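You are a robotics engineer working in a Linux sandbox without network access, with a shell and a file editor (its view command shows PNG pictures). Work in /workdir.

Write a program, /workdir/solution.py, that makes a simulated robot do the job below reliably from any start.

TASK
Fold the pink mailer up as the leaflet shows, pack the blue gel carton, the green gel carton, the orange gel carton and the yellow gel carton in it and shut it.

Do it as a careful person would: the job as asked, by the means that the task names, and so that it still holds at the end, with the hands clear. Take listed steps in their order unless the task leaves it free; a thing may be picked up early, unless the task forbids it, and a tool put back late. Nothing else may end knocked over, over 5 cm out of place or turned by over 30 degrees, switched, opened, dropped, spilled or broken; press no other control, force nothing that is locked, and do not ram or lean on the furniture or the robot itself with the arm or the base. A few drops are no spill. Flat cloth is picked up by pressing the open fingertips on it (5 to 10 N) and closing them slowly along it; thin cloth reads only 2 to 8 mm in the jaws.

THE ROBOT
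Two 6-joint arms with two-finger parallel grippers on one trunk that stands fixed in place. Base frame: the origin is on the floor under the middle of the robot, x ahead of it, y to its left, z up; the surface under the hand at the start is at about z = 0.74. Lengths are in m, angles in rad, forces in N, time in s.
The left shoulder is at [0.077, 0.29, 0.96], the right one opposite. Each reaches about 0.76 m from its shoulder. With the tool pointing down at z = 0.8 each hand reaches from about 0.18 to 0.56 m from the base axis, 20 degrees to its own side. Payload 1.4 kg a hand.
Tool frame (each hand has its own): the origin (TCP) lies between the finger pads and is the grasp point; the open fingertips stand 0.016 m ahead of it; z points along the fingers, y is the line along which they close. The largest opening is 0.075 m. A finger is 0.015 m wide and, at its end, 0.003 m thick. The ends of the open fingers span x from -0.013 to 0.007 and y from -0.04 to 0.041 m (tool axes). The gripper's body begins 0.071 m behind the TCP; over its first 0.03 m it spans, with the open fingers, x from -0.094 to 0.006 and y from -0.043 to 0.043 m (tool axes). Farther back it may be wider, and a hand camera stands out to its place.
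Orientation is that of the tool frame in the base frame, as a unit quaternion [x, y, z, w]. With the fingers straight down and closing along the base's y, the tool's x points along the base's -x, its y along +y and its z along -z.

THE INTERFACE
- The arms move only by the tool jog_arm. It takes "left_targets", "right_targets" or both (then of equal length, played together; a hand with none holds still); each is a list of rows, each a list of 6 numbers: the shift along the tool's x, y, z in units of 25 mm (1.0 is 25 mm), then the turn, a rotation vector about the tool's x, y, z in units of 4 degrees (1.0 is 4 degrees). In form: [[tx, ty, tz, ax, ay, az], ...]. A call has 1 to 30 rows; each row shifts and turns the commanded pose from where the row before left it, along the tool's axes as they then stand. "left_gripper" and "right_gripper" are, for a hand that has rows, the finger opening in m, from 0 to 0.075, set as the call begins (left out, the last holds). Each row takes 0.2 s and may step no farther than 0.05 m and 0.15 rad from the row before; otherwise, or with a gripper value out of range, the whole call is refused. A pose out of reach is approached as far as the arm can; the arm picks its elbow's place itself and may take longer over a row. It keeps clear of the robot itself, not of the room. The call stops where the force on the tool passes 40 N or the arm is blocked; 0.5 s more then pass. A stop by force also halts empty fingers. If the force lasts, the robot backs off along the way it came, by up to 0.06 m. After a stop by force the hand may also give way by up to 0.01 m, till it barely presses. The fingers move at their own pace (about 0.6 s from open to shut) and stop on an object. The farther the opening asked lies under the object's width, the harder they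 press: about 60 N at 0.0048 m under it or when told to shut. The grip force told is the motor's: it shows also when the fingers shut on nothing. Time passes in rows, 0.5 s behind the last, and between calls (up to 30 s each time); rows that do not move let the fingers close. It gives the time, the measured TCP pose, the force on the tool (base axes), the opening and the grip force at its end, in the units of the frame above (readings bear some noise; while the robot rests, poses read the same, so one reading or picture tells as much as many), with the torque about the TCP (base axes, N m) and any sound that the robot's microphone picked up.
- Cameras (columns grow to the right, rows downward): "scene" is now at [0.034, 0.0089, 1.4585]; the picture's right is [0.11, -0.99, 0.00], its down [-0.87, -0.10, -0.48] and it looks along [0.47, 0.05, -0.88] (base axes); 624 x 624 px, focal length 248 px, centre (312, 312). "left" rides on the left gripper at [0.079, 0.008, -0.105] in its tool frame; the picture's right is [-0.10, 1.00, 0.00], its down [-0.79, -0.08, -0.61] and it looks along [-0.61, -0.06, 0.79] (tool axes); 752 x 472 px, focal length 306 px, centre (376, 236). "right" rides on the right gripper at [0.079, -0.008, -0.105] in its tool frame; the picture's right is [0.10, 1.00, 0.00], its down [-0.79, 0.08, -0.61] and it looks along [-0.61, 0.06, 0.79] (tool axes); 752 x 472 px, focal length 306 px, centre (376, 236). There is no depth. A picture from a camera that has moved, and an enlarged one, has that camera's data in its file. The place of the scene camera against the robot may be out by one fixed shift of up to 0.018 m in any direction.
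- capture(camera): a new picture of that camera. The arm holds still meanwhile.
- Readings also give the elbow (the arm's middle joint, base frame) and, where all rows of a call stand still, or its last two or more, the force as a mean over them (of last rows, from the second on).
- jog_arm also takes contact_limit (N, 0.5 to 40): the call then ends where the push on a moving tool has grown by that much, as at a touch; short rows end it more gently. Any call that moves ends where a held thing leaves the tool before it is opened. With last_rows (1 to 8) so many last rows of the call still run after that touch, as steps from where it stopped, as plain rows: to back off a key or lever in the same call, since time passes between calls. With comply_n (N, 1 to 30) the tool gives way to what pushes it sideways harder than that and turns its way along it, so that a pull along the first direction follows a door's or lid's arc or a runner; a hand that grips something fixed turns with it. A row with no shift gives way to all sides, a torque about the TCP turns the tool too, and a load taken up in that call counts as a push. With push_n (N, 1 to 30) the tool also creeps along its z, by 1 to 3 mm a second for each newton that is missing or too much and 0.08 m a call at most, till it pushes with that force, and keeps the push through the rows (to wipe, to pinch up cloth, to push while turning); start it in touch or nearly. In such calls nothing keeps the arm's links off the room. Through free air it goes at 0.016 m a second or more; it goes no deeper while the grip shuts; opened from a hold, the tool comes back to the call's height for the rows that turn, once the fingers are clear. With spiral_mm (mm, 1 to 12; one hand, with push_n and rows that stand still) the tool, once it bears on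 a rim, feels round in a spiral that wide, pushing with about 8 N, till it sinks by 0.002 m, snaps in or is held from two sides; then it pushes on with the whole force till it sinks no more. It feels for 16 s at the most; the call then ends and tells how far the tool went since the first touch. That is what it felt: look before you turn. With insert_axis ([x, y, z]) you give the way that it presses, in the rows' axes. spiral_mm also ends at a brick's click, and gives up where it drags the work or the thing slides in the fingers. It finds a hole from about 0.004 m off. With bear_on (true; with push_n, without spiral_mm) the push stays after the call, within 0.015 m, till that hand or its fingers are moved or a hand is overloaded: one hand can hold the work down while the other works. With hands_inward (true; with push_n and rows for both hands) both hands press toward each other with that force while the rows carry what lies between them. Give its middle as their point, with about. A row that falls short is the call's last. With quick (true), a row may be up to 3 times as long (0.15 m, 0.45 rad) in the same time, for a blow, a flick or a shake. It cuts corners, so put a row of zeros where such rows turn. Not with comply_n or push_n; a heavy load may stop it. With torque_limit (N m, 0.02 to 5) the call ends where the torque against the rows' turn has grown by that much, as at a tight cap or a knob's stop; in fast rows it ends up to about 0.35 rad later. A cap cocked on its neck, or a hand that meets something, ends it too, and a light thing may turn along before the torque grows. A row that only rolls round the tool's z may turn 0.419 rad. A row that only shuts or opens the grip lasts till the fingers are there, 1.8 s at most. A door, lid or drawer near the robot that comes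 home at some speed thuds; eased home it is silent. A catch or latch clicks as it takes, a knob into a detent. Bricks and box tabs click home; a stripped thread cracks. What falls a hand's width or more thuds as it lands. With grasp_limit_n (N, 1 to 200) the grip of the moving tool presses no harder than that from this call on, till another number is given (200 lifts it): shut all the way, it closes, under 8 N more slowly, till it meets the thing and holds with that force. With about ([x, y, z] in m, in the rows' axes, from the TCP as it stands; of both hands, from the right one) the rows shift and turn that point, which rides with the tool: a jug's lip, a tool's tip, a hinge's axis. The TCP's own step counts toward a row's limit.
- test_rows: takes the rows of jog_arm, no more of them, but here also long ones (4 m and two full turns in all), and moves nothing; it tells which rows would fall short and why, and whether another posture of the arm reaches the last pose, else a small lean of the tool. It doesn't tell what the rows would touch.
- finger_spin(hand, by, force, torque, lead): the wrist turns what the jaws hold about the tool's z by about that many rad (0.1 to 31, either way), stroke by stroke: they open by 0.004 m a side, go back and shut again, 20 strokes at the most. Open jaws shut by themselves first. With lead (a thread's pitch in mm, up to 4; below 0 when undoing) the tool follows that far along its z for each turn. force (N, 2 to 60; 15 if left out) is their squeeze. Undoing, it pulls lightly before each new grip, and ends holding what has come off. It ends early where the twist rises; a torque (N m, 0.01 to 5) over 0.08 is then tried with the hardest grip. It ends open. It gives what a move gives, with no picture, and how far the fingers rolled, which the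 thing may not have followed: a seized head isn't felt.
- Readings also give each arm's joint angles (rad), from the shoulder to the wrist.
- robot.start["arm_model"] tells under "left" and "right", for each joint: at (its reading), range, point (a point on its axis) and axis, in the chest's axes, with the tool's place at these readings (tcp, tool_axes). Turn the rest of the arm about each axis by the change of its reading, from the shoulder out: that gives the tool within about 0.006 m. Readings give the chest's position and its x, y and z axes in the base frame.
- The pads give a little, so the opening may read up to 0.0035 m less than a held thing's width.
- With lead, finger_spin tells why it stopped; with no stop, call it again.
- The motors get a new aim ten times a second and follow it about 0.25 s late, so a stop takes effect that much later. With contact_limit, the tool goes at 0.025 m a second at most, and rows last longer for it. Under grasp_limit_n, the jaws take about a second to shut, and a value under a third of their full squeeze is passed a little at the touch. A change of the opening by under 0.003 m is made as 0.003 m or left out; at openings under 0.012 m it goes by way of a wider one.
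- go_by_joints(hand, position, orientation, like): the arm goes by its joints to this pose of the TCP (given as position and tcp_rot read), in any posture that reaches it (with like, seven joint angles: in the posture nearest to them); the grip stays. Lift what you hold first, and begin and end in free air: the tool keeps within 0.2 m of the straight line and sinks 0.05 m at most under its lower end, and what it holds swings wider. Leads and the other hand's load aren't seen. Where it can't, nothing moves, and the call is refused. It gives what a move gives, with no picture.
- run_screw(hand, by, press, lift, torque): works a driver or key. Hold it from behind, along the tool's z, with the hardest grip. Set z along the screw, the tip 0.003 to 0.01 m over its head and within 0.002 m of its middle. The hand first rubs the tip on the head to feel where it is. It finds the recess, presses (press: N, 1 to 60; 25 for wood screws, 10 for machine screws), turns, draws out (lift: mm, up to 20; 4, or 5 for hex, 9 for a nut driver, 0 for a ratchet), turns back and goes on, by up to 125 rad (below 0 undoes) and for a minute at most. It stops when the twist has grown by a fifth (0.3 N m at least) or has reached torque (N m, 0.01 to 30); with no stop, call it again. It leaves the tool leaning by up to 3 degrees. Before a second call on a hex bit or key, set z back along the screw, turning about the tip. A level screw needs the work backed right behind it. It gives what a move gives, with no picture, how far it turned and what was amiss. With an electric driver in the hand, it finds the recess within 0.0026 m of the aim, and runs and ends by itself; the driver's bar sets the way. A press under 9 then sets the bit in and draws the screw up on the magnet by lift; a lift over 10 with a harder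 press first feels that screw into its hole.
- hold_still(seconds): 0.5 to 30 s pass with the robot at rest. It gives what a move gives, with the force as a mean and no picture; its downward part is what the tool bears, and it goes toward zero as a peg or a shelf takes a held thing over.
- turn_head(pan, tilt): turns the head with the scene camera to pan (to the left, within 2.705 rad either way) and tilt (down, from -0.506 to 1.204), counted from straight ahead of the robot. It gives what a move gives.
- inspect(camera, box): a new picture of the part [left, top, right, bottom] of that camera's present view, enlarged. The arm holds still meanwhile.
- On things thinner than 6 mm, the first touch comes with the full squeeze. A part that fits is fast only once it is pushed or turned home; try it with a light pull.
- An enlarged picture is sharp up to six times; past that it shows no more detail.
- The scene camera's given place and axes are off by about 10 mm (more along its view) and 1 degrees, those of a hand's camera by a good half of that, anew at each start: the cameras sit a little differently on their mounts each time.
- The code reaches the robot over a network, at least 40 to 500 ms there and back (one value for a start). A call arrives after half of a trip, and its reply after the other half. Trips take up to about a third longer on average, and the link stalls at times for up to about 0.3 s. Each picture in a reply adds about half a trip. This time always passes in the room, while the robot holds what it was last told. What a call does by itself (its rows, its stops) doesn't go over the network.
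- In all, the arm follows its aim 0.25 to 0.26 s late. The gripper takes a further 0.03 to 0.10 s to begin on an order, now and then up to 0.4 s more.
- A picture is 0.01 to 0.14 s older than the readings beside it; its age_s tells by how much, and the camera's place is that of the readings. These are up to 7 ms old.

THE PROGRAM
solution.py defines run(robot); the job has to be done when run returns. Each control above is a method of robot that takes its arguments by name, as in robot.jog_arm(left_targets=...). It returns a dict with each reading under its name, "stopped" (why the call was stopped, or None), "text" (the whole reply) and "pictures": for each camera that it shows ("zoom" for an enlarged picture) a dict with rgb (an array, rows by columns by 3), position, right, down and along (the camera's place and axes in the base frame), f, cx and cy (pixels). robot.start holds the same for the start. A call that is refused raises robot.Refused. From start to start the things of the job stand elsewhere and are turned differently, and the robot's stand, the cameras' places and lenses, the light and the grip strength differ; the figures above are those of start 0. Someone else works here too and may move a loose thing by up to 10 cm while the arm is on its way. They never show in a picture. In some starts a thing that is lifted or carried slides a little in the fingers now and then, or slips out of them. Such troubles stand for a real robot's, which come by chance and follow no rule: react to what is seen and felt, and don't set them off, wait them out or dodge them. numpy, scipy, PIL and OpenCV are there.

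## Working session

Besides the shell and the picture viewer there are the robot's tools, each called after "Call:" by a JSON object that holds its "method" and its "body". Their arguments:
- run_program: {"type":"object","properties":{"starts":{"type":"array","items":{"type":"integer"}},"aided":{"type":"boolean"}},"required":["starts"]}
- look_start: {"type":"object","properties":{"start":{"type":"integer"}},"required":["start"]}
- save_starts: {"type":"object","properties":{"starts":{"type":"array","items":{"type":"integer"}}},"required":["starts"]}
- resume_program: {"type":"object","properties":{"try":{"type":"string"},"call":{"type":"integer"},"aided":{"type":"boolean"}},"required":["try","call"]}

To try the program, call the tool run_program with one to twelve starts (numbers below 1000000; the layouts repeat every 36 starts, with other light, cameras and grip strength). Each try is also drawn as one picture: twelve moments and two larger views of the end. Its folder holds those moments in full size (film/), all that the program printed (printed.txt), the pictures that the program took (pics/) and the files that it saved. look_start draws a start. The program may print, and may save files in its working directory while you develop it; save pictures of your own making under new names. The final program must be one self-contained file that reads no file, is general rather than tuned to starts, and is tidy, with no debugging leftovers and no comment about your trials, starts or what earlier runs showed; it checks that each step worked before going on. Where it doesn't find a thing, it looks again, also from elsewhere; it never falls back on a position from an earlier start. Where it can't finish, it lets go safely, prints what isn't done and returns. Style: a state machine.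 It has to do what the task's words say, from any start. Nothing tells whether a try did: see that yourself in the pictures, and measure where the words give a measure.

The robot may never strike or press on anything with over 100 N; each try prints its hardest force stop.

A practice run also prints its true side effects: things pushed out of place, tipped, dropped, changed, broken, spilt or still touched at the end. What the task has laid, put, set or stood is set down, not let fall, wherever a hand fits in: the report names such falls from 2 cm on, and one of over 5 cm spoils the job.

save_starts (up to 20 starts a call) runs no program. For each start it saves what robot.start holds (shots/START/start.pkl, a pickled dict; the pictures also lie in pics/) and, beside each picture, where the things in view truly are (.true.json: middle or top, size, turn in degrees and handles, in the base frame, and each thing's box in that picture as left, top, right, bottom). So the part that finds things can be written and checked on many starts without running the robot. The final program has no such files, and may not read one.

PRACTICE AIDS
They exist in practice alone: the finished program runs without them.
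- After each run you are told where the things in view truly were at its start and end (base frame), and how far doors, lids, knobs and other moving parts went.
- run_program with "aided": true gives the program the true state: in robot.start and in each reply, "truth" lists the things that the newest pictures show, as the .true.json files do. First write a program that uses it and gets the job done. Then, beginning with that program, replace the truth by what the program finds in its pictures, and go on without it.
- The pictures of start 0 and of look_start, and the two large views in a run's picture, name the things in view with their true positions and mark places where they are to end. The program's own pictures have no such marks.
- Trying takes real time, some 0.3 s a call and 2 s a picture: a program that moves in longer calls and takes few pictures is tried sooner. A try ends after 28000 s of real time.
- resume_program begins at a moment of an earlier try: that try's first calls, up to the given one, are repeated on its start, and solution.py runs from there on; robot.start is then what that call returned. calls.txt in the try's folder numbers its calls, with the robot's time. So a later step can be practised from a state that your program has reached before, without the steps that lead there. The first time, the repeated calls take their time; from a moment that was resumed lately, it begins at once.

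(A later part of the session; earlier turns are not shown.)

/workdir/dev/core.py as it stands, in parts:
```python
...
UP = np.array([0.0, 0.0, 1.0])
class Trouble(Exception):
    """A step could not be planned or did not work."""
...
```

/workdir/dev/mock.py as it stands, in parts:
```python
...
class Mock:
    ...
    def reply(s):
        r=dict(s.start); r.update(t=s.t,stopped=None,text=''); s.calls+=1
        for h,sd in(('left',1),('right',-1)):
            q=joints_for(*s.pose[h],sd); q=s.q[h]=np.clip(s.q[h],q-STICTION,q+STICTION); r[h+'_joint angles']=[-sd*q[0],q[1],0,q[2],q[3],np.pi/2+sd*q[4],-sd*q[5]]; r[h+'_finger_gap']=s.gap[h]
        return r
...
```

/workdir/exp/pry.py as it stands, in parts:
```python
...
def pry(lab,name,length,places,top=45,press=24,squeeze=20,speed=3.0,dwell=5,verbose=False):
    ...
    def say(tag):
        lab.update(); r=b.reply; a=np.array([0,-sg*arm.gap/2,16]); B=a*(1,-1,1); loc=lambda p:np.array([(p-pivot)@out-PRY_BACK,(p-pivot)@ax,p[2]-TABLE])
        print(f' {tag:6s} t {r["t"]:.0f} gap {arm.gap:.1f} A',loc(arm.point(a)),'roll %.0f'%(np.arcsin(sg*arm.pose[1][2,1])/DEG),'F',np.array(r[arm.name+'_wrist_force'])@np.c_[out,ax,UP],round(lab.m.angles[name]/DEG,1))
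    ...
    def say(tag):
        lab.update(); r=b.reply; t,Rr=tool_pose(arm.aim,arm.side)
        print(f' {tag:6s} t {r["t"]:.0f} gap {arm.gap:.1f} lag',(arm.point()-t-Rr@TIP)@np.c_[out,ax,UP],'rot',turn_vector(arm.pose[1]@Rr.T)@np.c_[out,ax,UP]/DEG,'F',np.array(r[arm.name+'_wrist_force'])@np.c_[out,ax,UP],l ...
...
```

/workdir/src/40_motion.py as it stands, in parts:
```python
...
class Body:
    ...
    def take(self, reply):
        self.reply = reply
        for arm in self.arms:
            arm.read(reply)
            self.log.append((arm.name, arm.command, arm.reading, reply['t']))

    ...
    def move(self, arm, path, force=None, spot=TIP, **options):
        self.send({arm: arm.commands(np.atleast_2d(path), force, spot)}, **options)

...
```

```bash
cd /workdir && cat src/37_moves.py src/40_motion.py
```

```text
# ---------------------------------------------------------------- the tracks of the single folds

OVERFOLD = 140 * DEG
PRY_PRESS, HOLD_PRESS, WALL_PRESS = 24.0, 18.0, 12.0
PRY_BACK, PINCH_DEPTH = 4.0, 24.0


def kept(angle):
    """The angle that a crease springs back to from a fold."""
    return 0.64 * (angle - 10 * DEG)


def combinations(*choices):
    return [column.ravel() for column in np.meshgrid(*choices, indexing='ij')]


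def tip_reach(axes, normal):
    """How far a fingertip stands out from its middle in some direction."""
    x, y, z = np.moveaxis(normal @ axes, -1, 0)
    return (5.0 * abs(x) + 1.5 * abs(y) + 1.5 * (1 + z))[..., None]


def on_outside(mailer, name, flat, axes):
    """Where the shut fingertips are when they lie at a point behind a panel and the fingers touch its face or edge.

    Also gives how far the tips then stand off the panel.
    """
    panel, balls = PANELS[name], hand_balls(0, FINE_FINGER)[:2 * len(FINE_FINGER)]
    local = np.reshape(flat, (-1, 1, 3)) + (balls[:, :3] - TIP) @ np.swapaxes(mailer.frames[name][1].T @ axes, -1, -2)
    beyond = np.maximum((local @ panel.normals.T - panel.offsets).max(-1), 0)
    radii = balls[:, 3]
    depth = np.where(beyond < radii, local[..., 2] + np.sqrt(np.maximum(radii ** 2 - beyond ** 2, 0)), 0).max(-1)
    return mailer.point(name, flat - np.multiply.outer(depth + BOARD / 2, UP)), depth


def panel_spot(name, out, along):
    """The flat point of a panel that lies so far out from its crease and at that place along it."""
    panel = PANELS[name]
    return panel.hinge + np.multiply.outer(out, panel.outward) + np.multiply.outer(along, abs(panel.axis))


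def jaw_axes(closing, pointing, sign, lean):
    """Tools that close along a line and, from pointing one way, lean about that line."""
    y = np.multiply.outer(sign, closing)
    z = np.multiply.outer(np.cos(lean), pointing) + np.multiply.outer(np.sin(lean), np.cross(closing, pointing))
    return np.stack([np.cross(y, z), y, z], -1)


def pry_track(angles, name, length, places, top):
    """One finger presses the parent just behind the crease, the other takes the edge, and the hand rolls over."""
    mailer, panel, rest = at_origin(angles), PANELS[name], angles.get(name, 0.0)
    sign, lean, along = combinations([1, -1], np.arange(-30, 31, 7.5) * DEG, places)
    axes = jaw_axes(panel.outward, -UP, sign, lean)
    width = length * np.cos(rest) + BOARD / 2 * np.sin(rest) + PRY_BACK
    anchor = panel_spot(name, -PRY_BACK, along) + UP * (TABLE + BOARD + 5.5 * abs(np.sin(lean))[:, None])
    held = [other for other in PANELS if name in (other, PANELS[other].parent) and other != 'lid']

    def station(roll, angle, gap, back=0.0, **more):
        rolled = turn(roll * panel.axis)
        return Station(mailer.folded({name: angle}), anchor + rolled @ (panel.outward * gap / 2 + UP * back),
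                       rolled @ axes, gap, held=held, **more)

    level = -BOARD / width if rest < 5 * DEG else 0.0
    stations = [station(level, rest, width + 4, 30 + 2 * length * np.sin(rest), touch=False, cost=8 * lean ** 2),
                station(level, rest, width + 4, 3)]
    stations += [station(roll, rest + roll - level, width, force=-UP * PRY_PRESS) for roll in np.linspace(level, top, 6)]
    stations += [station(top, kept(rest + top), 75.0, back, touch=back < 10) for back in (2, 35)]
    return Track(stations, name=name, width=width, sign=sign)


def hold_track(shapes, spots):
    """The shut fingers press the base down while the mailer goes through some shapes."""
    ways = GRID[(GRID[:, 2, 2] < -0.45) & (np.arange(len(GRID)) % 2 == 0)]
    spots = np.array(spots, float)
    axes = np.tile(ways, (len(spots), 1, 1))
    tips = np.repeat(np.c_[spots, np.full(len(spots), TABLE + BOARD)], len(ways), 0) + UP * tip_reach(axes, UP)
    press = Station(shapes[0], tips, axes, force=-UP * HOLD_PRESS)
    for shape in shapes[1:]:
        press.cost = np.maximum(press.cost, press.hand_cost(shape))
    above = [Station(shape, tips + UP * 25, axes, touch=False) for shape in (shapes[0], shapes[-1])]
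    return Track([above[0], press, above[1]])


def free_track(stations, **facts):
    return Track(stations, GRID_NEIGHBOURS, GRID_STEP_COST, **facts)


def push_station(mailer, name, spot, push=0.0, away=0.0, back=0.0):
    """The shut fingers touch the outside of a panel, or stand away from it or drawn back."""
    tips, depth = on_outside(mailer, name, spot, GRID)
    normal = mailer.way(name, UP)
    return Station(mailer, tips - away * normal - back * GRID[:, :, 2], GRID, touch=not back, force=push * normal,
                   held=[] if away else [name], cost=0.3 * shortfall(-depth, -6.0, -14.0))


def stroke_track(angles, name, spot, last, push):
    """The shut fingers come in behind a standing panel, push it over and let it spring back."""
    mailer, rest, spot = at_origin(angles), angles.get(name, 0.0), np.array([*spot, 0.0])
    stations = [push_station(mailer, name, spot, away=14.0, back=25.0), push_station(mailer, name, spot, away=5.0)]
    for angle in np.linspace(rest, last, 2 + int((last - rest) / (14 * DEG))):
        stations.append(push_station(mailer.folded({name: angle}), name, spot, push))
    for angle in np.linspace(last, kept(last), 4)[1:]:
        stations.append(push_station(mailer.folded({name: angle}), name, spot))
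    stations.append(push_station(mailer.folded({name: kept(last)}), name, spot, away=10.0, back=25.0))
    return free_track(stations)


def stepping(count, steps, reach=1):
    """Neighbours and their costs for ways whose last choice, one of some steps, may change from station to station."""
    index = np.arange(count)[:, None]
    change = np.clip(index % steps + np.arange(-reach, reach + 1), 0, steps - 1) - index % steps
    return index + change, 0.02 * change ** 2


def wall_track(angles, wall, name, edges, slants, first, last=OVERFOLD):
    """The fingers pinch a wall, or an ear of it, by its faces and fold the wall over; the table holds the base."""
    mailer, panel, edges = at_origin(angles), PANELS[name], np.c_[edges, np.zeros(len(edges))]
    bends = np.arange(-20, 21, 10) * DEG if name != wall else np.zeros(1)
    sign, slant, index, bend = combinations([1, -1], slants, np.arange(len(edges)), bends)
    grip = jaw_axes(UP, -PANELS[wall].outward, sign, slant)
    flat = edges[index] + PINCH_DEPTH * grip[:, :, 2]

    def pinch(angle):
        origin, parent = mailer.folded({wall: angle}).frames[wall]
        own = parent @ turn(np.multiply.outer(bend, panel.axis))
        return origin + parent @ panel.hinge + apply(own, flat - panel.hinge), own @ grip

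    def folding(angle, gap=BOARD, back=0.0, **more):
        tips, axes = pinch(angle)
        jammed = bend > (max(85 * DEG - angle, 0) + DEG if gap == BOARD else 11 * DEG)
        return Station(mailer.folded({wall: angle}), tips - back * axes[:, :, 2], axes, gap,
                       cost=np.where(jammed, np.inf, 0.2 * bend ** 2), **more)

    axes, held = pinch(first)[1], [wall, name]
    tips = mailer.point(name, edges[index]) + PINCH_DEPTH * axes[:, :, 2] + 16 * sign[:, None] * axes[:, :, 1]
    away = -unit(axes[:, :, 2] * (1, 1, 0))
    stations = [Station(mailer, tips + 50 * away + 15 * UP, axes, 48.0, touch=False),
                Station(mailer, tips + 20 * away, axes, 48.0), Station(mailer, tips, axes, 48.0)]
    stations += [folding(angle, held=held, force=-UP * WALL_PRESS)
                 for angle in np.r_[np.linspace(first, last, 7), 115 * DEG, 98 * DEG, kept(last)]]
    stations += [folding(kept(last), 30.0, held=held), folding(kept(last), 30.0, 55.0, touch=False)]
    neighbours, step_cost = stepping(len(bend), len(bends))
    return Track(stations, neighbours, step_cost, name=wall)


ROLL_SHAPES = np.array([(12, 6, 24), (24, 12, 30), (37, 18, 35), (50, 24, 40), (62, 30, 45), (73, 37, 50), (83, 45, 55),
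                        (90, 54, 61), (90, 63, 68), (90, 72, 76), (90, 81, 83), (90, 90, 90)]) * DEG


def roll_track(angles, side):
    """One finger lifts the side flap and rolls it over; the other comes to lie outside the outer wall."""
    outer, top, inner = (f'{SIDES[side]} {part}' for part in ('outer', 'top', 'inner'))
    mailer, panel = at_origin(angles), PANELS[inner]
    tilts = np.arange(0, 65, 8) * DEG
    sign, lean, along, tilt = combinations([1, -1], np.arange(-40, 41, 10) * DEG, [-30.0, -12.0, 10.0], tilts)
    upright = jaw_axes(panel.outward, -UP, sign, lean)
    tilted = turn(np.multiply.outer(-tilt, panel.axis))
    axes, across = tilted @ upright, tilted @ panel.outward
    stations = []
    for out, height, lead in ((86, 22, 0), (73, 4, 0), (53, 3, 8 * DEG), (45, 4, 16 * DEG)):
        tips = panel_spot(inner, out, along) + UP * (TABLE + height + tip_reach(axes, UP))
        stations.append(Station(mailer.folded({inner: angles[inner] + lead}), tips, axes, touch=height < 20))
    for shape_angles in ROLL_SHAPES:
        shape, total = mailer.folded(dict(zip((outer, top, inner), shape_angles))), shape_angles.sum()
        tips = on_outside(shape, inner, panel_spot(inner, 36.0, along), axes)[0]
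        if total < 130 * DEG:
            stations.append(Station(shape.folded({inner: shape_angles[2] + 0.4 * max(70 * DEG - total, 0)}), tips, axes))
            continue
        normal = -shape.way(outer, UP)
        gap = (BOARD / 2 - (tips - shape.point(outer, PANELS[outer].hinge)) @ normal) / (across @ normal)
        best = np.argmin(abs(tilt - np.clip(0.45 * (260 * DEG - total), 0, 48 * DEG)))
        gap = float(np.clip(gap[best], 9.5, 70))
        stations.append(Station(shape, tips + across * gap / 2, axes, gap, held=[outer, top, inner],
                                cost=np.where(abs(tilt - tilt[best]) < DEG, 0, np.inf)))
    middle = tips + across * gap / 2
    stations += [Station(shape, middle + UP * up, axes, 30.0, touch=up == 0, held=[outer, top, inner]) for up in (0, 60)]
    index = np.arange(len(tilt))
    change = np.clip(index[:, None] % len(tilts) + np.arange(-2, 3), 0, len(tilts) - 1) - index[:, None] % len(tilts)
    return Track(stations, index[:, None] + change, 0.02 * change ** 2)


def pinch_track(shapes, name, tips, slants, folds, gap=26.0):
    """The fingers pinch a panel by its faces and take it through some shapes.

    folds gives for each shape the range of angles that the pinched panel's own crease may have.
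    """
    panel, tips = PANELS[name], np.array(tips, float)
    steps = np.arange(min(low for low, _ in folds), max(high for _, high in folds) + DEG, 10 * DEG)
    sign, slant, index, fold = combinations([1, -1], slants, np.arange(len(tips)), steps)
    grip, flat = jaw_axes(UP, -panel.outward, sign, slant), np.c_[tips[index], np.zeros(len(index))]

    def station(shape, span, back=0.0, **more):
        origin, parent = shape.frames[panel.parent]
        own = parent @ turn(np.multiply.outer(fold, panel.axis))
        points = origin + parent @ panel.hinge + apply(own, flat - panel.hinge - back * grip[:, :, 2])
        allowed = (fold > span[0] - 5.01 * DEG) & (fold < span[1] + 5.01 * DEG)
        return Station(shape.folded({name: np.mean(span)}), points, own @ grip, held=[name],
                       cost=np.where(allowed, 0, np.inf), **more)

    stations = [station(shapes[0], folds[0], 50, gap=gap, touch=False), station(shapes[0], folds[0], gap=gap)]
    stations += [station(shape, span, gap=BOARD) for shape, span in zip(shapes, folds)]
    stations += [station(shapes[-1], folds[-1], gap=gap), station(shapes[-1], folds[-1], 50, gap=gap, touch=False)]
    index = np.arange(len(fold))
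    change = np.clip(index[:, None] % len(steps) + np.arange(-2, 3), 0, len(steps) - 1) - index[:, None] % len(steps)
    return Track(stations, index[:, None] + change, 0.02 * change ** 2, fold=fold)
# ---------------------------------------------------------------- moving the arms

NOMINAL_MOUNT = {1: ((79.0, 7.6, -105.2), (-28.45, -31.36, 91.84)), -1: ((79.0, -8.0, -104.2), (-30.55, -27.71, 81.17))}
FLEX_PER_NM = np.array([0, 0, 0, 0.6, 0.6, 0.6]) * DEG
STICTION = np.array([0.26, 0.70, 0.44, 0.41, 0.44, 0.40]) * DEG


class Arm:
    """One arm. Postures are true joint angles: the readings corrected by what its camera has shown."""

    def __init__(self, name, side):
        self.name, self.side = name, side
        self.offsets = np.zeros(6)
        place, rotation = NOMINAL_MOUNT[side]
        self.mount = np.array(place), turn(np.array(rotation) * DEG)
        self.reading = self.command = self.aim = None
        self.gap = self.opening = 75.0
        self.lean = np.zeros(6)

    def read(self, reply):
        angles = reply[self.name + '_joint angles']
        self.reading = np.array([-self.side * angles[0], angles[1], angles[3], angles[4],
                                 self.side * (angles[5] - np.pi / 2), -self.side * angles[6]])
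        self.gap = 1000 * reply[self.name + '_finger_gap']

    def true(self, reading):
        return reading + self.offsets - FLEX_PER_NM * gravity_load(reading)

    def as_read(self, q):
        return q - self.offsets + FLEX_PER_NM * gravity_load(q)

    @property
    def q(self):
        return self.true(self.reading)

    @property
    def pose(self):
        return tool_pose(self.q, self.side)

    def point(self, spot=TIP):
        tcp, axes = self.pose
        return tcp + axes @ spot

    def posture(self, point, axes, spot=TIP):
        """The posture that brings a spot of the tool to a point."""
        return joints_for(point - apply(axes, spot), axes, self.side)

    def balls(self):
        return arm_balls(self.q, self.side, self.gap)

    def commands(self, path, force=None, spot=TIP):
        """Commands that take the soft, sticking joints along a path while a spot of the tool pushes with a force."""
        leans = []
        for step in np.diff(np.vstack([self.aim, path]), axis=0):
            self.lean = np.clip(self.lean + step / (0.08 * DEG), -1, 1)
            leans.append(self.lean)
        self.aim = path[-1]
        commands = self.as_read(path) + STICTION * np.array(leans)
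        if force is not None:
            rates = spot_rates(path, self.side, np.reshape(spot, (-1, 1, 3)))
            commands = commands + apply(rates, np.asarray(force, float)) / STIFFNESS
        return commands

    def rows_to(self, commands):
        """Rows of jog_arm that lead from the present command through the given ones."""
        places, axes = tool_pose(np.vstack([self.command, commands]), self.side)
        back = np.swapaxes(axes[:-1], 1, 2)
        return np.c_[apply(back, np.diff(places, axis=0)) / 25, turn_vector(back @ axes[1:]) / (4 * DEG)].tolist()


class Body:
    """Both arms and the link to the robot."""

    def __init__(self, robot):
        self.robot = robot
        self.arms = self.left, self.right = Arm('left', 1), Arm('right', -1)
        self.log = []
        self.take(robot.start)
        for arm in self.arms:
            arm.command, arm.aim = arm.reading, arm.q

    def other(self, arm):
        return self.arms[arm is self.left]

    def take(self, reply):
        self.reply = reply
        for arm in self.arms:
            arm.read(reply)
            self.log.append((arm.name, arm.command, arm.reading, reply['t']))

    def anchor(self, arm, reading):
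        """Give the arm an absolute command, so that the rows start from a known pose."""
        tcp, axes = tool_pose(reading, arm.side)
        arm.command = reading
        self.take(self.robot.go_by_joints(hand=arm.name, position=(tcp / 1000).tolist(),
                                          orientation=Rotation.from_matrix(axes).as_quat().tolist()))
        arm.aim = arm.true(reading)

    def move(self, arm, path, force=None, spot=TIP, **options):
        self.send({arm: arm.commands(np.atleast_2d(path), force, spot)}, **options)

    def settle(self, arm, tolerance=0.7):
        """Nudge a free arm until its readings are where it is meant to be."""
        for _ in range(4):
            error = arm.aim - arm.q
            if np.linalg.norm(error * JOINT_REACH) < 1.5 * tolerance:
                break
            wrong = abs(error * JOINT_REACH) > tolerance / 2
            lean = np.where(wrong, np.sign(error), arm.lean)
            step = wrong * error + 0.85 * STICTION * (lean - arm.lean)
            arm.lean = lean
            self.send({arm: np.array([arm.command + step] * 2)})

    def send(self, commands, **options):
        """Play joint commands (one a row) for one or both arms."""
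        count = max(map(len, commands.values()))
        commands = {arm: rows[np.minimum(np.arange(count), len(rows) - 1)] for arm, rows in commands.items()}
        sizes = np.max([np.linalg.norm(np.reshape(arm.rows_to(rows), (-1, 2, 3)), axis=2).max(1)
                        for arm, rows in commands.items()], axis=0)
        clock = np.r_[0, np.cumsum(np.floor(sizes / 1.8) + 1)]
        ticks = np.arange(1, clock[-1] + 1)
        commands = {arm: np.stack([np.interp(ticks, clock, column) for column in np.vstack([arm.command, rows]).T], 1)
                    for arm, rows in commands.items()}
        for first in range(0, len(ticks), 30):
            call = dict(options)
            for arm, rows in commands.items():
                part = rows[first:first + 30]
                call[arm.name + '_targets'] = arm.rows_to(part)
                call[arm.name + '_gripper'] = arm.opening / 1000
                arm.command = part[-1]
            self.take(self.robot.jog_arm(**call))
            if self.reply['stopped'] or 'short by' in self.reply['text']:
                raise Trouble(f"the arm was stopped: {self.reply['stopped'] or self.reply['text']}")


def timed(path, side, step):
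    """Postures along a path, one for each row, with the tool moving step mm a row at most."""
    fine = np.vstack([path[0]] + [joint_line(a, b, 2.0) for a, b in zip(path, path[1:])])
    places, axes = tool_pose(fine, side)
    turns = np.linalg.norm(turn_vector(np.swapaxes(axes[:-1], 1, 2) @ axes[1:]), axis=1)
    cost = np.maximum(np.linalg.norm(np.diff(places, axis=0), axis=1) / step, turns / min(0.11, step / 120))
    clock = np.r_[0, np.cumsum(cost + 1e-9)]
    ticks = np.linspace(0, clock[-1], int(clock[-1]) + 2)[1:]
    return np.stack([np.interp(ticks, clock, column) for column in fine.T], 1)


def straight(corners, side, step, turn_step=3 * DEG):
    """Postures, one for each row, that take the fingertips along straight lines through some postures.

    Also gives for each how many corners lie behind it.
    """
    tcp, axes = tool_pose(np.asarray(corners), side)
    tips, turns = tcp + axes @ TIP, turn_vector(np.swapaxes(axes[:-1], 1, 2) @ axes[1:])
    rows = np.maximum(np.linalg.norm(np.diff(tips, axis=0), axis=1) / step, np.linalg.norm(turns, axis=1) / turn_step)
    clock = np.r_[0, np.cumsum(rows + 1e-6)]
    progress = np.interp(np.linspace(0, clock[-1], int(clock[-1]) + 2)[1:], clock, np.arange(len(tips)))
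    k = np.minimum(progress.astype(int), len(turns) - 1)
    share = (progress - k)[:, None]
    axes = axes[k] @ turn(turns[k] * share)
    path = joints_for(tips[k] + share * (tips[k + 1] - tips[k]) - axes @ TIP, axes, side)
    return np.where(np.isnan(path), np.asarray(corners)[k + 1], path), progress


def between(values, progress):
    values = np.asarray(values, float)
    return np.stack([np.interp(progress, np.arange(len(values)), column) for column in values.T], -1)
```

```bash
cd /workdir && cat exp/common.py exp/pry.py exp/a.py build.py dev/mock.py
```

```text
import pickle
np.set_printoptions(suppress=True,precision=1,linewidth=200)
CAL7={'left':([0.75,-0.16,0.75,-0.67,-1.69,0.77],[-1.8,8.24,6.56],[0.07,0.05,-0.29]),'right':([0.62,0.39,-1.41,1.72,-2.81,1.28],[0.89,-0.66,3.35],[0.26,0.22,0.41])}
TRUE_NAMES={'front':'front wall','back':'back wall','tuck':'tuck flap'}
def true_name(n):
    n=TRUE_NAMES.get(n,n).replace('outer','outer wall').replace('inner','inner wall').replace(' top',' wall top').replace(' wing',' lid wing')
    return 'pink mailer '+n
KNOWN={}
def true_mailer(truth):
    for t in truth: KNOWN[t['name']]=t
    m=KNOWN['pink mailer']; ang={}
    for n in PANELS:
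        t=KNOWN.get(true_name(n))
        if t and 'now' in t: ang[n]=t['now']*DEG
    yaw=m['yaw']*DEG
    ts=[t for t in truth if 'pivot' in t and t['name'] in map(true_name,('front','back','left outer','right outer'))]
    c=np.array(m['centre'][:2])*1000
    if len(ts)>=3:
        nom={true_name('front'):(0,-66.5),true_name('back'):(0,66.5),true_name('left outer'):(-108.3,0),true_name('right outer'):(108.3,0)}
        A=np.array([nom[t['name']] for t in ts]+[(0,0)]); B=np.array([t['pivot'][:2] for t in ts]+[m['centre'][:2]])*1000
        a,b=A-A.mean(0),B-B.mean(0); y2=np.arctan2((a[:,0]*b[:,1]-a[:,1]*b[:,0]).sum(),(a*b).sum())
        if abs(np.angle(np.exp(1j*(y2-yaw))))<DEG: yaw=y2; c=B.mean(0)-about(2,yaw)[:2,:2]@A.mean(0)
    return Mailer.lying(*c,yaw,ang)
class Lab:
    def __init__(s,robot,cal=CAL7):
        s.robot=robot; s.body=b=Body(robot)
        for arm in b.arms:
            arm.offsets=np.array(cal[arm.name][0])*DEG; arm.aim=arm.q
        s.m=true_mailer(robot.start['truth'])
        s.props=[Block(np.array(t['centre'])*1000,(100,60,45),t['yaw']*DEG) for t in robot.start['truth'] if 'gel carton' in t['name']]
        s.park={a:np.array([a.side*1.2,0.1,1.7,1.3,0,0]) for a in b.arms}
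        for arm in b.arms: b.anchor(arm,arm.reading)
    def scene(s,arm): return Scene(s.m,s.props,s.body.other(arm).balls())
    def go(s,arm,q,room=15,step=35):
        path=find_path(s.scene(arm),arm.side,arm.opening,arm.aim,q,room)
        s.body.move(arm,timed(path,arm.side,step))
    def look(s):
        s.m=true_mailer(s.robot.capture(camera='scene')['truth'])
    def update(s):
        s.m=true_mailer(s.body.reply.get('truth',[])); return s.m
    def angles(s): return {k:round(v/DEG,1) for k,v in s.m.angles.items() if abs(v)>0.5*DEG}
    def local(s,p): return (p-s.m.place)@s.m.axes
    def leave(s,arm):
        if abs(arm.aim-s.park[arm]).max()>0.05: s.go(arm,s.park[arm])
    def clear(s):
        for arm in s.body.arms: s.leave(arm)
        s.look(); print('  seen',s.m.place,'lid %.1f'%(s.m.heading/DEG+90),s.angles())
def pick(lab,tracks):
    ps=[t.solve(lab.m,a.side,lab.props) for t in tracks for a in lab.body.arms]
    ps=[p for p in ps if p]
    if not ps: raise Trouble('no plan')
    p=min(ps,key=lambda p:p.cost); arm=lab.body.arms[p.side<0]; lab.leave(lab.body.other(arm))
    return p,arm
def pry(lab,name,length,places,top=45,press=24,squeeze=20,speed=3.0,dwell=5,verbose=False):
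    b=lab.body; m=lab.m; P=PANELS[name]
    plan,arm=pick(lab,[pry_track(m.angles,name,length,places,top*DEG)])
    T=plan.track; w=plan.ways[0]; sg=T.facts['sign'][w]; width=T.facts['width']
    out=m.way(P.parent,P.outward); ax=m.way(P.parent,P.axis)
    tcp,R0=tool_pose(plan.q[2],arm.side); A=np.array([0,-sg*width/2,16.]); pivot=tcp+R0@A
    print('pry',name,arm.name,'sg',sg,'lean',round(np.arcsin(R0[:,2]@ax)/DEG),'at',lab.local(pivot))
    def say(tag):
        lab.update(); r=b.reply; a=np.array([0,-sg*arm.gap/2,16]); B=a*(1,-1,1); loc=lambda p:np.array([(p-pivot)@out-PRY_BACK,(p-pivot)@ax,p[2]-TABLE])
        print(f' {tag:6s} t {r["t"]:.0f} gap {arm.gap:.1f} A',loc(arm.point(a)),'roll %.0f'%(np.arcsin(sg*arm.pose[1][2,1])/DEG),'F',np.array(r[arm.name+'_wrist_force'])@np.c_[out,ax,UP],round(lab.m.angles[name]/DEG,1))
    arm.opening=T.stations[0].gap; lab.go(arm,plan.q[0]); b.move(arm,timed(plan.q[:2],arm.side,8)); b.settle(arm)
    q0=plan.q[2]; mid=TIP
    b.move(arm,[q0]*3,-UP*4,mid)
    arm.opening=width-1; b.move(arm,[q0]*2,-UP*4,mid)
    b.move(arm,[q0]*4,-UP*press*np.array([[.4],[.7],[1],[1]]),A*0.7+mid*0.3)
    arm.opening=0; b.move(arm,[q0]*4,-UP*press,A*0.7+mid*0.3,grasp_limit_n=squeeze); say('shut')
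    rolls=np.linspace(0,top+2.6,int(top/speed)+1)*DEG
    qs=arm.posture(pivot,turn(np.multiply.outer(rolls,ax))@R0,A)
    b.move(arm,qs,-UP*press,A)
    b.take(lab.robot.hold_still(seconds=dwell)); say('held')
    arm.opening=75; b.move(arm,[arm.aim]*5,-UP*press*np.array([[1],[.7],[.4],[.2],[0]]),A,grasp_limit_n=200)
    b.move(arm,straight([arm.aim,plan.q[-1]],arm.side,10)[0]); say('off')
EDGE=[(132,126),(143,125),(151,120),(159,116),(167,111)]
def wall_tracks(m,wall):
    T=[]
    for first in(55*DEG,70*DEG):
        if wall=='back': T+=[wall_track(m.angles,'back',nm+' back ear',[(sd*u,v) for u,v in EDGE],-sd*np.arange(40,70,2.5)*DEG,first) for sd,nm in SIDES.items()]
        else: T+=[wall_track(m.angles,'front',nm+' front ear',[(sd*u,-v) for u,v in EDGE],sd*np.arange(-30,76,7.5)*DEG,first) for sd,nm in SIDES.items()]+[wall_track(m.angles,'front','front',[(u,-129.5) for u in(-80,-40,0,40,80)],np.arange(-60,61,10)*DEG,first)]
    return T
def fold_wall(lab,wall,press=12):
    b=lab.body; m=lab.m; plan,arm=pick(lab,wall_tracks(m,wall)); q=plan.q; S=plan.track.stations; P=PANELS[wall]
    tcp,R=tool_pose(q,arm.side); tips=lab.local(tcp+R@TIP); ax=m.way('base',P.axis); out=m.way('base',P.outward)
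    print('fold',wall,arm.name,'cost %.2f'%plan.cost,'tip',tips[6],'z',R[6][:,2]@m.axes*10,'bends',plan.ways%5)
    def say(tag):
        lab.update(); r=b.reply; t,Rr=tool_pose(arm.aim,arm.side)
        print(f' {tag:6s} t {r["t"]:.0f} gap {arm.gap:.1f} lag',(arm.point()-t-Rr@TIP)@np.c_[out,ax,UP],'rot',turn_vector(arm.pose[1]@Rr.T)@np.c_[out,ax,UP]/DEG,'F',np.array(r[arm.name+'_wrist_force'])@np.c_[out,ax,UP],lab.angles(),(np.array(KNOWN['pink mailer']['centre'])*1000-m.place)@np.c_[out,ax,UP],round((lab.m.heading-m.heading)/DEG))
    arm.opening=48; lab.go(arm,q[0]); b.move(arm,straight(q[:3],arm.side,6)[0]); b.settle(arm); say('at')
    arm.opening=0; b.move(arm,[q[2]]*4); say('shut')
    def leg(k0,k1,f0=1,f1=1):
        path,pr=straight(q[k0:k1+1],arm.side,4,2.5*DEG); th=between([[s.mailer.angles[wall]] for s in S[k0:k1+1]],pr)
        F=press*(f0+(f1-f0)*pr/(k1-k0))[:,None]
        M=14.7*np.maximum(th/DEG-(kept(th)/DEG if k0<9 else 83),0)
        point=m.point('base',P.hinge+(np.clip(tips[6][0],-90,90),0,0))-out*np.minimum(M/press,110)
        t,Rr=tool_pose(path,arm.side); spot=apply(np.swapaxes(Rr,1,2),point-t)
        b.move(arm,path,-UP*F,spot)
    leg(2,3,0,1); say('first')
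    for k in(3,5,7): leg(k,k+2); say('fold %.0f'%(S[k+2].mailer.angles[wall]/DEG))
    b.take(lab.robot.hold_still(seconds=8)); say('held'); lab.robot.capture(camera='scene')
    leg(9,11); leg(11,12,1,0); say('back')
    arm.opening=30; b.move(arm,[q[12]]*2); b.move(arm,straight(q[12:],arm.side,8)[0]); say('off')
def run(robot):
    lab=Lab(robot); b=lab.body; lab.clear()
    pry(lab,'front',63,[-90.,-60,-30,0,30,60,90],48)
    pry(lab,'back',60.6,[-117.,117],55)
    lab.clear()
    if 'Mock' in str(robot): lab.m=lab.m.folded({'front':25*DEG,'back':29*DEG})
    fold_wall(lab,'front'); lab.clear()
    if 'Mock' in str(robot): lab.m=lab.m.folded({'front':83*DEG,'back':29*DEG})
    fold_wall(lab,'back'); lab.clear()
import sys,glob
parts=sorted(glob.glob('/workdir/src/[0-9]*.py'))
if len(sys.argv)>1: parts=[p for p in parts if not p.endswith('99_run.py')]+sys.argv[1:]
open('/workdir/solution.py','w').write('\n\n'.join(open(p).read().rstrip()+'\n' for p in parts))
open('/workdir/dev/core.py','w').write('\n\n'.join(open(p).read().rstrip()+'\n' for p in sorted(glob.glob('/workdir/src/[0-9]*.py'))))
compile(open('/workdir/solution.py').read(),'solution.py','exec')
"""dry run of solution.py against an ideal arm with no physics"""
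import sys,pickle,runpy,copy,time,os; sys.path.insert(0,'/workdir/dev')
import json
from core import *
class Refused(Exception): pass
class Mock:
    Refused=Refused
    def __init__(s,n):
        s.start=pickle.load(open(f'/workdir/shots/{n}/start.pkl','rb'))
        s.start['truth']=json.load(open(f'/workdir/shots/{n}/pics/000_scene.true.json'))['things']
        s.pose={h:[np.array(s.start[h+'_position'])*1000,Rotation.from_quat(s.start[h+'_tcp_rot']).as_matrix()] for h in('left','right')}
        s.q={h:joints_for(*s.pose[h],sd) for h,sd in(('left',1),('right',-1))}; s.gap={'left':.075,'right':.075}; s.t=0; s.calls=0
    def reply(s):
        r=dict(s.start); r.update(t=s.t,stopped=None,text=''); s.calls+=1
        for h,sd in(('left',1),('right',-1)):
            q=joints_for(*s.pose[h],sd); q=s.q[h]=np.clip(s.q[h],q-STICTION,q+STICTION); r[h+'_joint angles']=[-sd*q[0],q[1],0,q[2],q[3],np.pi/2+sd*q[4],-sd*q[5]]; r[h+'_finger_gap']=s.gap[h]
        return r
    def jog_arm(s,**k):
        for h,sd in(('left',1),('right',-1)):
            rows=k.get(h+'_targets') or []
            assert len(rows)<=30
            for r in np.array(rows):
                assert np.linalg.norm(r[:3])*25<=50 and np.linalg.norm(r[3:])*4*DEG<=0.15,r
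                p,R=s.pose[h]; s.pose[h]=[p+R@r[:3]*25,R@turn(r[3:]*4*DEG)]
                q=joints_for(*s.pose[h],sd); s.q[h]=np.clip(s.q[h],q-STICTION,q+STICTION); assert joint_room(q)>-0.002 or (q[2]>0.26 and joint_room(np.r_[q[:2],1,q[3:]])>-0.002),(h,q)
            if h+'_gripper' in k: s.gap[h]=k[h+'_gripper']; assert 0<=s.gap[h]<=0.075
        s.t+=0.7+0.2*max(len(k.get(h+'_targets') or []) for h in s.gap); return s.reply()
    def go_by_joints(s,hand,position,orientation,like=None):
        s.pose[hand]=[np.array(position)*1000,Rotation.from_quat(orientation).as_matrix()]; return s.reply()
    def hold_still(s,seconds): s.t+=seconds; return s.reply()
    def turn_head(s,**k): return s.reply()
    def capture(s,camera): return dict(pictures={camera:s.start['pictures'][camera]},truth=s.start['truth'])
    def inspect(s,camera,box): return dict(pictures={'zoom':s.start['pictures'][camera]},truth=s.start['truth'])
if __name__=='__main__':
    os.makedirs('/tmp/mock',exist_ok=True); os.chdir('/tmp/mock')
    for n in sys.argv[1:]:
        t=time.time(); r=Mock(int(n)); runpy.run_path('/workdir/solution.py')['run'](r); print('start',n,'sim',round(r.t),'calls',r.calls,'cpu',round(time.time()-t,1))
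```

```bash
cd /workdir && ls runs | tail -5 && cat runs/022_start7/printed.txt | tail -20; tail -8 runs/022_start7/calls.txt | cut -c1-600; ls start0/pics pics; cat dev/feas.py dev/mont.py
```

```text
018_start7
019_start7
020_start7
021_start7
022_start7
 off    t 50 gap 74.9 A [-30.5  -0.5  27.8] roll 48 F [7.6 6.4 2.7] 25.1
pry back left sg 1 lean 22 at [-117.    62.5    3.5]
 shut   t 69 gap 54.7 A [ 1.7 -6.3 -1.4] roll -2 F [ 0.2  0.1 22.4] -0.0
Traceback (most recent call last):
  File "solution.py", line 1050, in run
    pry(lab,'back',60.6,[-117.,117],55)
    ~~~^^^^^^^^^^^^^^^^^^^^^^^^^^^^^^^^
  File "solution.py", line 1013, in pry
    b.move(arm,qs,-UP*press,A)
    ~~~~~~^^^^^^^^^^^^^^^^^^^^
  File "solution.py", line 871, in move
    self.send({arm: arm.commands(np.atleast_2d(path), force, spot)}, **options)
    ~~~~~~~~~^^^^^^^^^^^^^^^^^^^^^^^^^^^^^^^^^^^^^^^^^^^^^^^^^^^^^^^^^^^^^^^^^^
  File "solution.py", line 904, in send
    raise Trouble(f"the arm was stopped: {self.reply['stopped'] or self.reply['text']}")
<run_path>.Trouble: the arm was stopped: stopped in row 9 (left hand): the force on the tool passed its limit at 40 N (the readings are from after the stop); the commanded pose is now the measured one
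23 58.1 s jog_arm
24 59.4 s jog_arm
25 60.8 s jog_arm
26 62.5 s jog_arm
27 64.1 s jog_arm
28 66.0 s jog_arm
29 69.2 s jog_arm
30 72.0 s jog_arm
pics:
a.png
m_scene0.png
m_scene1.png
top0.png
top1.png

start0/pics:
000_left.json
000_left.png
000_right.json
000_right.png
000_scene.json
000_scene.png
import sys,time,pickle; sys.path.insert(0,'/workdir/dev')
from core import *
np.set_printoptions(suppress=True,precision=1,linewidth=200)
def shapes_of(t,idx=None):
    n=len(t.stations); return [t.stations[i].mailer for i in (idx or [0,n//3,n//2,n-5,n-1])]
def grid(us,vs): return [(u,v) for u in us for v in vs]
def steps():
    S={}; A={}
    S['pry back']=[(pry_track({},'back',60.6,[-117.,117],50*DEG),None)]
    S['pry back60']=[(pry_track({},'back',60.6,[-117.,117],62*DEG),None)]
    for rest,first in((20,40),(30,50),(36,56)):
        S[f'back{rest}']=[(wall_track({'back':rest*DEG},'back',nm+' back ear',[(sd*u,v) for u in(112,124) for v in(100,)],-sd*np.arange(-80,81,10)*DEG,first*DEG),None) for sd,nm in SIDES.items()]
    S['pry front']=[(pry_track(A,'front',63,[-90.,-60,-30,0,30,60,90],50*DEG),None)]
    for rest,first in((20,40),(30,50)):
        S[f'front{rest}']=[(wall_track({'front':rest*DEG},'front','front',[(u,-100) for u in(-80,-40,0,40,80)],np.arange(-60,61,15)*DEG,first*DEG),None)]
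    A['back']=83*DEG
    S['pry frontB']=[(pry_track(A,'front',63,[-90.,-60,-30,0,30,60,90],50*DEG),None)]
    S[f'front30B']=[(wall_track({**A,'front':30*DEG},'front','front',[(u,-100) for u in(-80,-40,0,40,80)],np.arange(-60,61,15)*DEG,50*DEG),None)]
    return S
def best(opts,m,blocks=()):
    out=[]
    for t,h in opts:
        for side in(1,-1):
            if h is None:
                p=t.solve(m,side,blocks)
                if p: out.append((p.cost,side))
            else:
                p=solve_pair(t,h,m,side,blocks)
                if p: out.append((p[0].cost+p[1].cost,side))
    return min(out) if out else None
def table(S,places,lids):
    names=list(S)
    print(' '*18,' '.join(f'{n.replace("left","L").replace("right","R").replace("front","F").replace("back","B").replace(" ","")[:7]:>7s}' for n in names))
    for x,y in places:
      for lid in lids:
        m=Mailer.lying(x,y,(lid-90)*DEG); t0=time.time(); row=[]
        for n in names:
            b=best(S[n],m); row.append('   -   ' if b is None else f'{b[0]:6.2f}{"LR"[b[1]<0]}')
        print(f'{x:4d}{y:5d} lid{lid:4d} ',' '.join(row),f'{time.time()-t0:.1f}s',flush=True)
def counts(S):
    for k,o in S.items():
        print(k,[[int(np.isfinite(s.cost).sum()) for s in t.stations]+[int(np.isfinite(t.cost[0]).sum())] for t,h in o],[np.isfinite(h.cost).sum(1)[0] for t,h in o if h])
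if __name__=='__main__':
    S=steps(); counts(S); table(S,[(400,-70),(350,0),(380,80),(340,150),(300,200)],[0,30,60,90])
import sys,glob
from PIL import Image,ImageDraw
run=sorted(glob.glob(f'/workdir/runs/{sys.argv[1]}*'))[-1]
pat=sys.argv[2] if len(sys.argv)>2 else 'zoom'
w=int(sys.argv[3]) if len(sys.argv)>3 else 500
fs=[f for f in sorted(glob.glob(run+'/pics/*.png')) if any(p in f.split('/')[-1] for p in pat.split(',')) and '000_' not in f]
if len(sys.argv)>4: fs=eval('fs['+sys.argv[4]+']')
n=max(1,min(len(fs),1600//w)); ims=[Image.open(f) for f in fs]
h=max(int(i.height*w/i.width) for i in ims)
W=Image.new('RGB',(w*n,h*((len(fs)+n-1)//n)))
for i,(f,im) in enumerate(zip(fs,ims)):
    im=im.resize((w,int(im.height*w/im.width)),Image.LANCZOS); ImageDraw.Draw(im).text((3,3),f.split('/')[-1][:-4],fill=(0,0,255)); W.paste(im,(w*(i%n),h*(i//n)))
W.save('/workdir/pics/a.png')
```

View /workdir/shots/7/pics/000_scene.png

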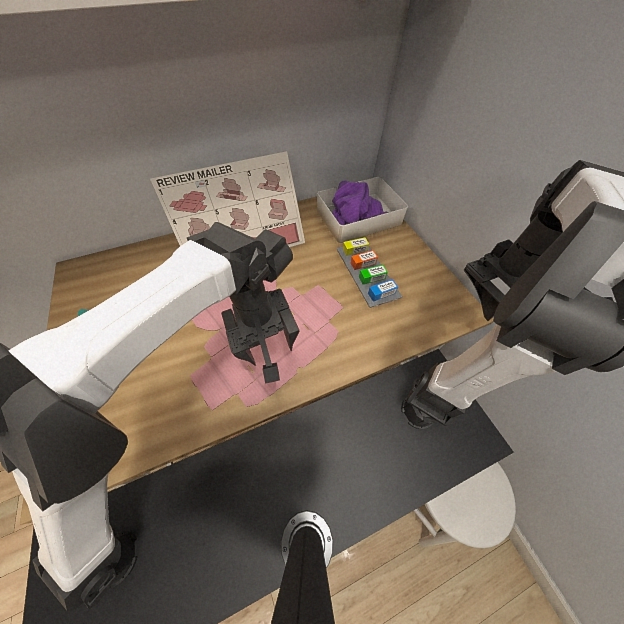

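```bash
cd /workdir && python3 - <<'E'
import re
s=open('src/40_motion.py').read()
s=s.replace("""                raise Trouble(f"the arm was stopped: {self.reply['stopped'] or self.reply['text']}")""",
"""                for arm in commands:
                    arm.command, arm.aim, arm.adrift = arm.reading, arm.q, True
                raise Trouble(f"the arm was stopped: {self.reply['stopped'] or self.reply['text']}")""")
s=s.replace("""        self.lean = np.zeros(6)

    def read""","""        self.lean = np.zeros(6)
        self.adrift = True

    def read""")
s=s.replace("        arm.command = reading\n        self.take(self.robot.go_by","        arm.command, arm.adrift = reading, False\n        self.take(self.robot.go_by")
open('src/40_motion.py','w').write(s)
s=open('exp/pry.py').read()
s=s.replace("top=45,press=24,squeeze=20,speed=3.0,dwell=5","top=45,press=20,squeeze=15,speed=1.0,dwell=5")
s=s.replace("    b.move(arm,qs,-UP*press,A)\n","    for part in np.array_split(qs,3): b.move(arm,part,-UP*press,A); say('roll')\n")
open('exp/pry.py','w').write(s)
E
python3 build.py exp/common.py exp/pry.py exp/a.py && python3 dev/mock.py 7 | tail -3
```

```text
 off    t 161 gap 30.0 lag [-0. -0. -0.] rot [ 0. -0. -0.] F [ 0.1 -1.   0.2] {} [ 0.2  0.1 -0.4] 0
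  seen [401.8 -69.  741.4] lid 18.5 {}
start 7 sim 166 calls 55 cpu 1.6
```

Call:
{"method": "run_program", "body": {"starts": [7], "aided": true}}

```text
start 7: the program crashed; ended at 92 s after 33 calls; force stops 0; side effects: none; picture: runs/023_start7/film.png
truly, at the start (base frame, m): pink mailer middle [0.402, -0.069, 0.741], turned -71.0 degrees; blue gel carton middle [0.419, -0.454, 0.766], turned -90.0 degrees; pink mailer inside top [0.406, -0.068, 0.743], turned -71.0 degrees; green gel carton middle [0.489, -0.457, 0.766], turned -95.0 degrees; orange gel carton middle [0.559, -0.461, 0.766], turned -92.0 degrees; yellow gel carton middle [0.629, -0.465, 0.766], turned -96.0 degrees; pink mailer front wall middle [0.309, -0.1, 0.741], turned to 0.0 degrees (shut 90.0, open 0.0); pink mailer left front ear middle [0.267, 0.028, 0.741], turned to -0.0 degrees (shut 90.0, open 0.0); pink mailer left outer wall middle [0.357, 0.064, 0.741], turned to 0.0 degrees (shut 90.0, open 0.0); pink mailer left wall top middle [0.346, 0.097, 0.741], turned to 0.0 degrees (shut 90.0, open 0.0); pink mailer left inner wall middle [0.335, 0.129, 0.741], turned to 0.0 degrees (shut 90.0, open 0.0); pink mailer right front ear middle [0.353, -0.227, 0.741], turned to -0.0 degrees (shut 90.0, open 0.0); pink mailer back wall middle [0.495, -0.038, 0.741], turned to -0.0 degrees (shut 90.0, open 0.0); pink mailer left back ear middle [0.451, 0.09, 0.741], turned to 0.0 degrees (shut 90.0, open 0.0); pink mailer right outer wall middle [0.446, -0.202, 0.741], turned to 0.0 degrees (shut 90.0, open 0.0); pink mailer right wall top middle [0.458, -0.235, 0.741], turned to 0.0 degrees (shut 90.0, open 0.0)
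truly, at the end (base frame, m): pink mailer middle [0.421, -0.058, 0.742], turned -72.0 degrees; blue gel carton middle [0.419, -0.454, 0.766], turned -90.0 degrees; pink mailer inside top [0.425, -0.057, 0.743], turned -72.0 degrees; green gel carton middle [0.489, -0.457, 0.766], turned -95.0 degrees; orange gel carton middle [0.559, -0.461, 0.766], turned -92.0 degrees; yellow gel carton middle [0.629, -0.465, 0.766], turned -96.0 degrees; pink mailer left back ear middle [0.472, 0.1, 0.741], turned to -0.0 degrees (shut 90.0, open 0.0); pink mailer left outer wall middle [0.378, 0.075, 0.742], turned to 0.0 degrees (shut 90.0, open 0.0); pink mailer left wall top middle [0.368, 0.108, 0.742], turned to 0.1 degrees (shut 90.0, open 0.0); pink mailer left lid wing middle [0.571, 0.116, 0.742], turned to 0.1 degrees (shut 90.0, open 0.0); pink mailer left inner wall middle [0.358, 0.141, 0.742], turned to -0.1 degrees (shut 90.0, open 0.0); pink mailer back wall middle [0.514, -0.029, 0.741], turned to -0.0 degrees (shut 90.0, open 0.0); pink mailer lid middle [0.606, 0.001, 0.742], turned to 0.0 degrees (shut 90.0, open 0.0); pink mailer left front ear middle [0.288, 0.041, 0.742], turned to 0.0 degrees (shut 90.0, open 0.0); pink mailer front wall middle [0.328, -0.088, 0.742], turned to 1.0 degrees (shut 90.0, open 0.0); pink mailer tuck flap middle [0.695, 0.029, 0.742], turned to -0.0 degrees (shut 90.0, open 0.0)
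truly, parts that move: pink mailer front wall turns from 90 (shut) to 0 (open) degrees: 0 at the start, 0 to 14.9 on the way, 1 at the end; pink mailer left front ear turns from 90 (shut) to 0 (open) degrees: -0 at the start, -0 to -0 on the way, 0 at the end; pink mailer left outer wall turns from 90 (shut) to 0 (open) degrees: 0 at the start, 0 to 0.3 on the way, 0 at the end; pink mailer left wall top turns from 90 (shut) to 0 (open) degrees: 0 at the start, -0.3 to 0.1 on the way, 0.1 at the end; pink mailer left inner wall turns from 90 (shut) to 0 (open) degrees: 0 at the start, -0.3 to 0 on the way, -0.1 at the end; pink mailer right front ear turns from 90 (shut) to 0 (open) degrees: -0 at the start, -0 to -0 on the way, 0 at the end; pink mailer back wall turns from 90 (shut) to 0 (open) degrees: -0 at the start, -0.1 to -0 on the way, -0 at the end; pink mailer left back ear turns from 90 (shut) to 0 (open) degrees: 0 at the start, 0 to 0.2 on the way, -0 at the end
  seen [402.  -69.  741.4] lid 19.0 {}
pry front left sg -1 lean -15 at [-90.  -62.5   2.8]
 shut   t 36 gap 59.7 A [5.1 2.4 2.3] roll -1 F [ 2.1  2.2 23.2] 0.4
 roll   t 40 gap 59.7 A [2.3 2.8 2.9] roll 14 F [ 4.4  1.  18.1] 14.9
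 roll   t 44 gap 0.0 A [11.3  3.   2. ] roll 28 F [ 1.4  1.2 13.8] 0.0
 roll   t 49 gap 0.0 A [7.8 3.1 1. ] roll 44 F [ 2.3  1.2 13.9] 0.0
 held   t 55 gap 0.0 A [7.9 3.3 0.6] roll 44 F [ 2.1  0.5 13.6] 0.0
 off    t 59 gap 74.9 A [-25.2   2.9  27. ] roll 49 F [6.4 5.6 1.5] 1.7
pry back left sg 1 lean 22 at [-117.    62.5    3.5]
 shut   t 81 gap 0.0 A [33.2 -1.2  0.5] roll -0 F [ 1.3  1.2 17.4] 0.0
 roll   t 86 gap 0.0 A [27.8 -1.5  0.9] roll 17 F [ 3.6  3.5 10. ] -0.0
Traceback (most recent call last):
  File "solution.py", line 1053, in run
    pry(lab,'back',60.6,[-117.,117],55)
    ~~~^^^^^^^^^^^^^^^^^^^^^^^^^^^^^^^^
  File "solution.py", line 1016, in pry
    for part in np.array_split(qs,3): b.move(arm,part,-UP*press,A); say('roll')
                                      ~~~~~~^^^^^^^^^^^^^^^^^^^^^^
  File "solution.py", line 872, in move
    self.send({arm: arm.commands(np.atleast_2d(path), force, spot)}, **options)
    ~~~~~~~~~^^^^^^^^^^^^^^^^^^^^^^^^^^^^^^^^^^^^^^^^^^^^^^^^^^^^^^^^^^^^^^^^^^
  File "solution.py", line 907, in send
    raise Trouble(f"the arm was stopped: {self.reply['stopped'] or self.reply['text']}")
<run_path>.Trouble: the arm was stopped: stopped in row 19 (left hand): the arm was blocked (hand on something outside); the commanded pose is now the measured one
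```

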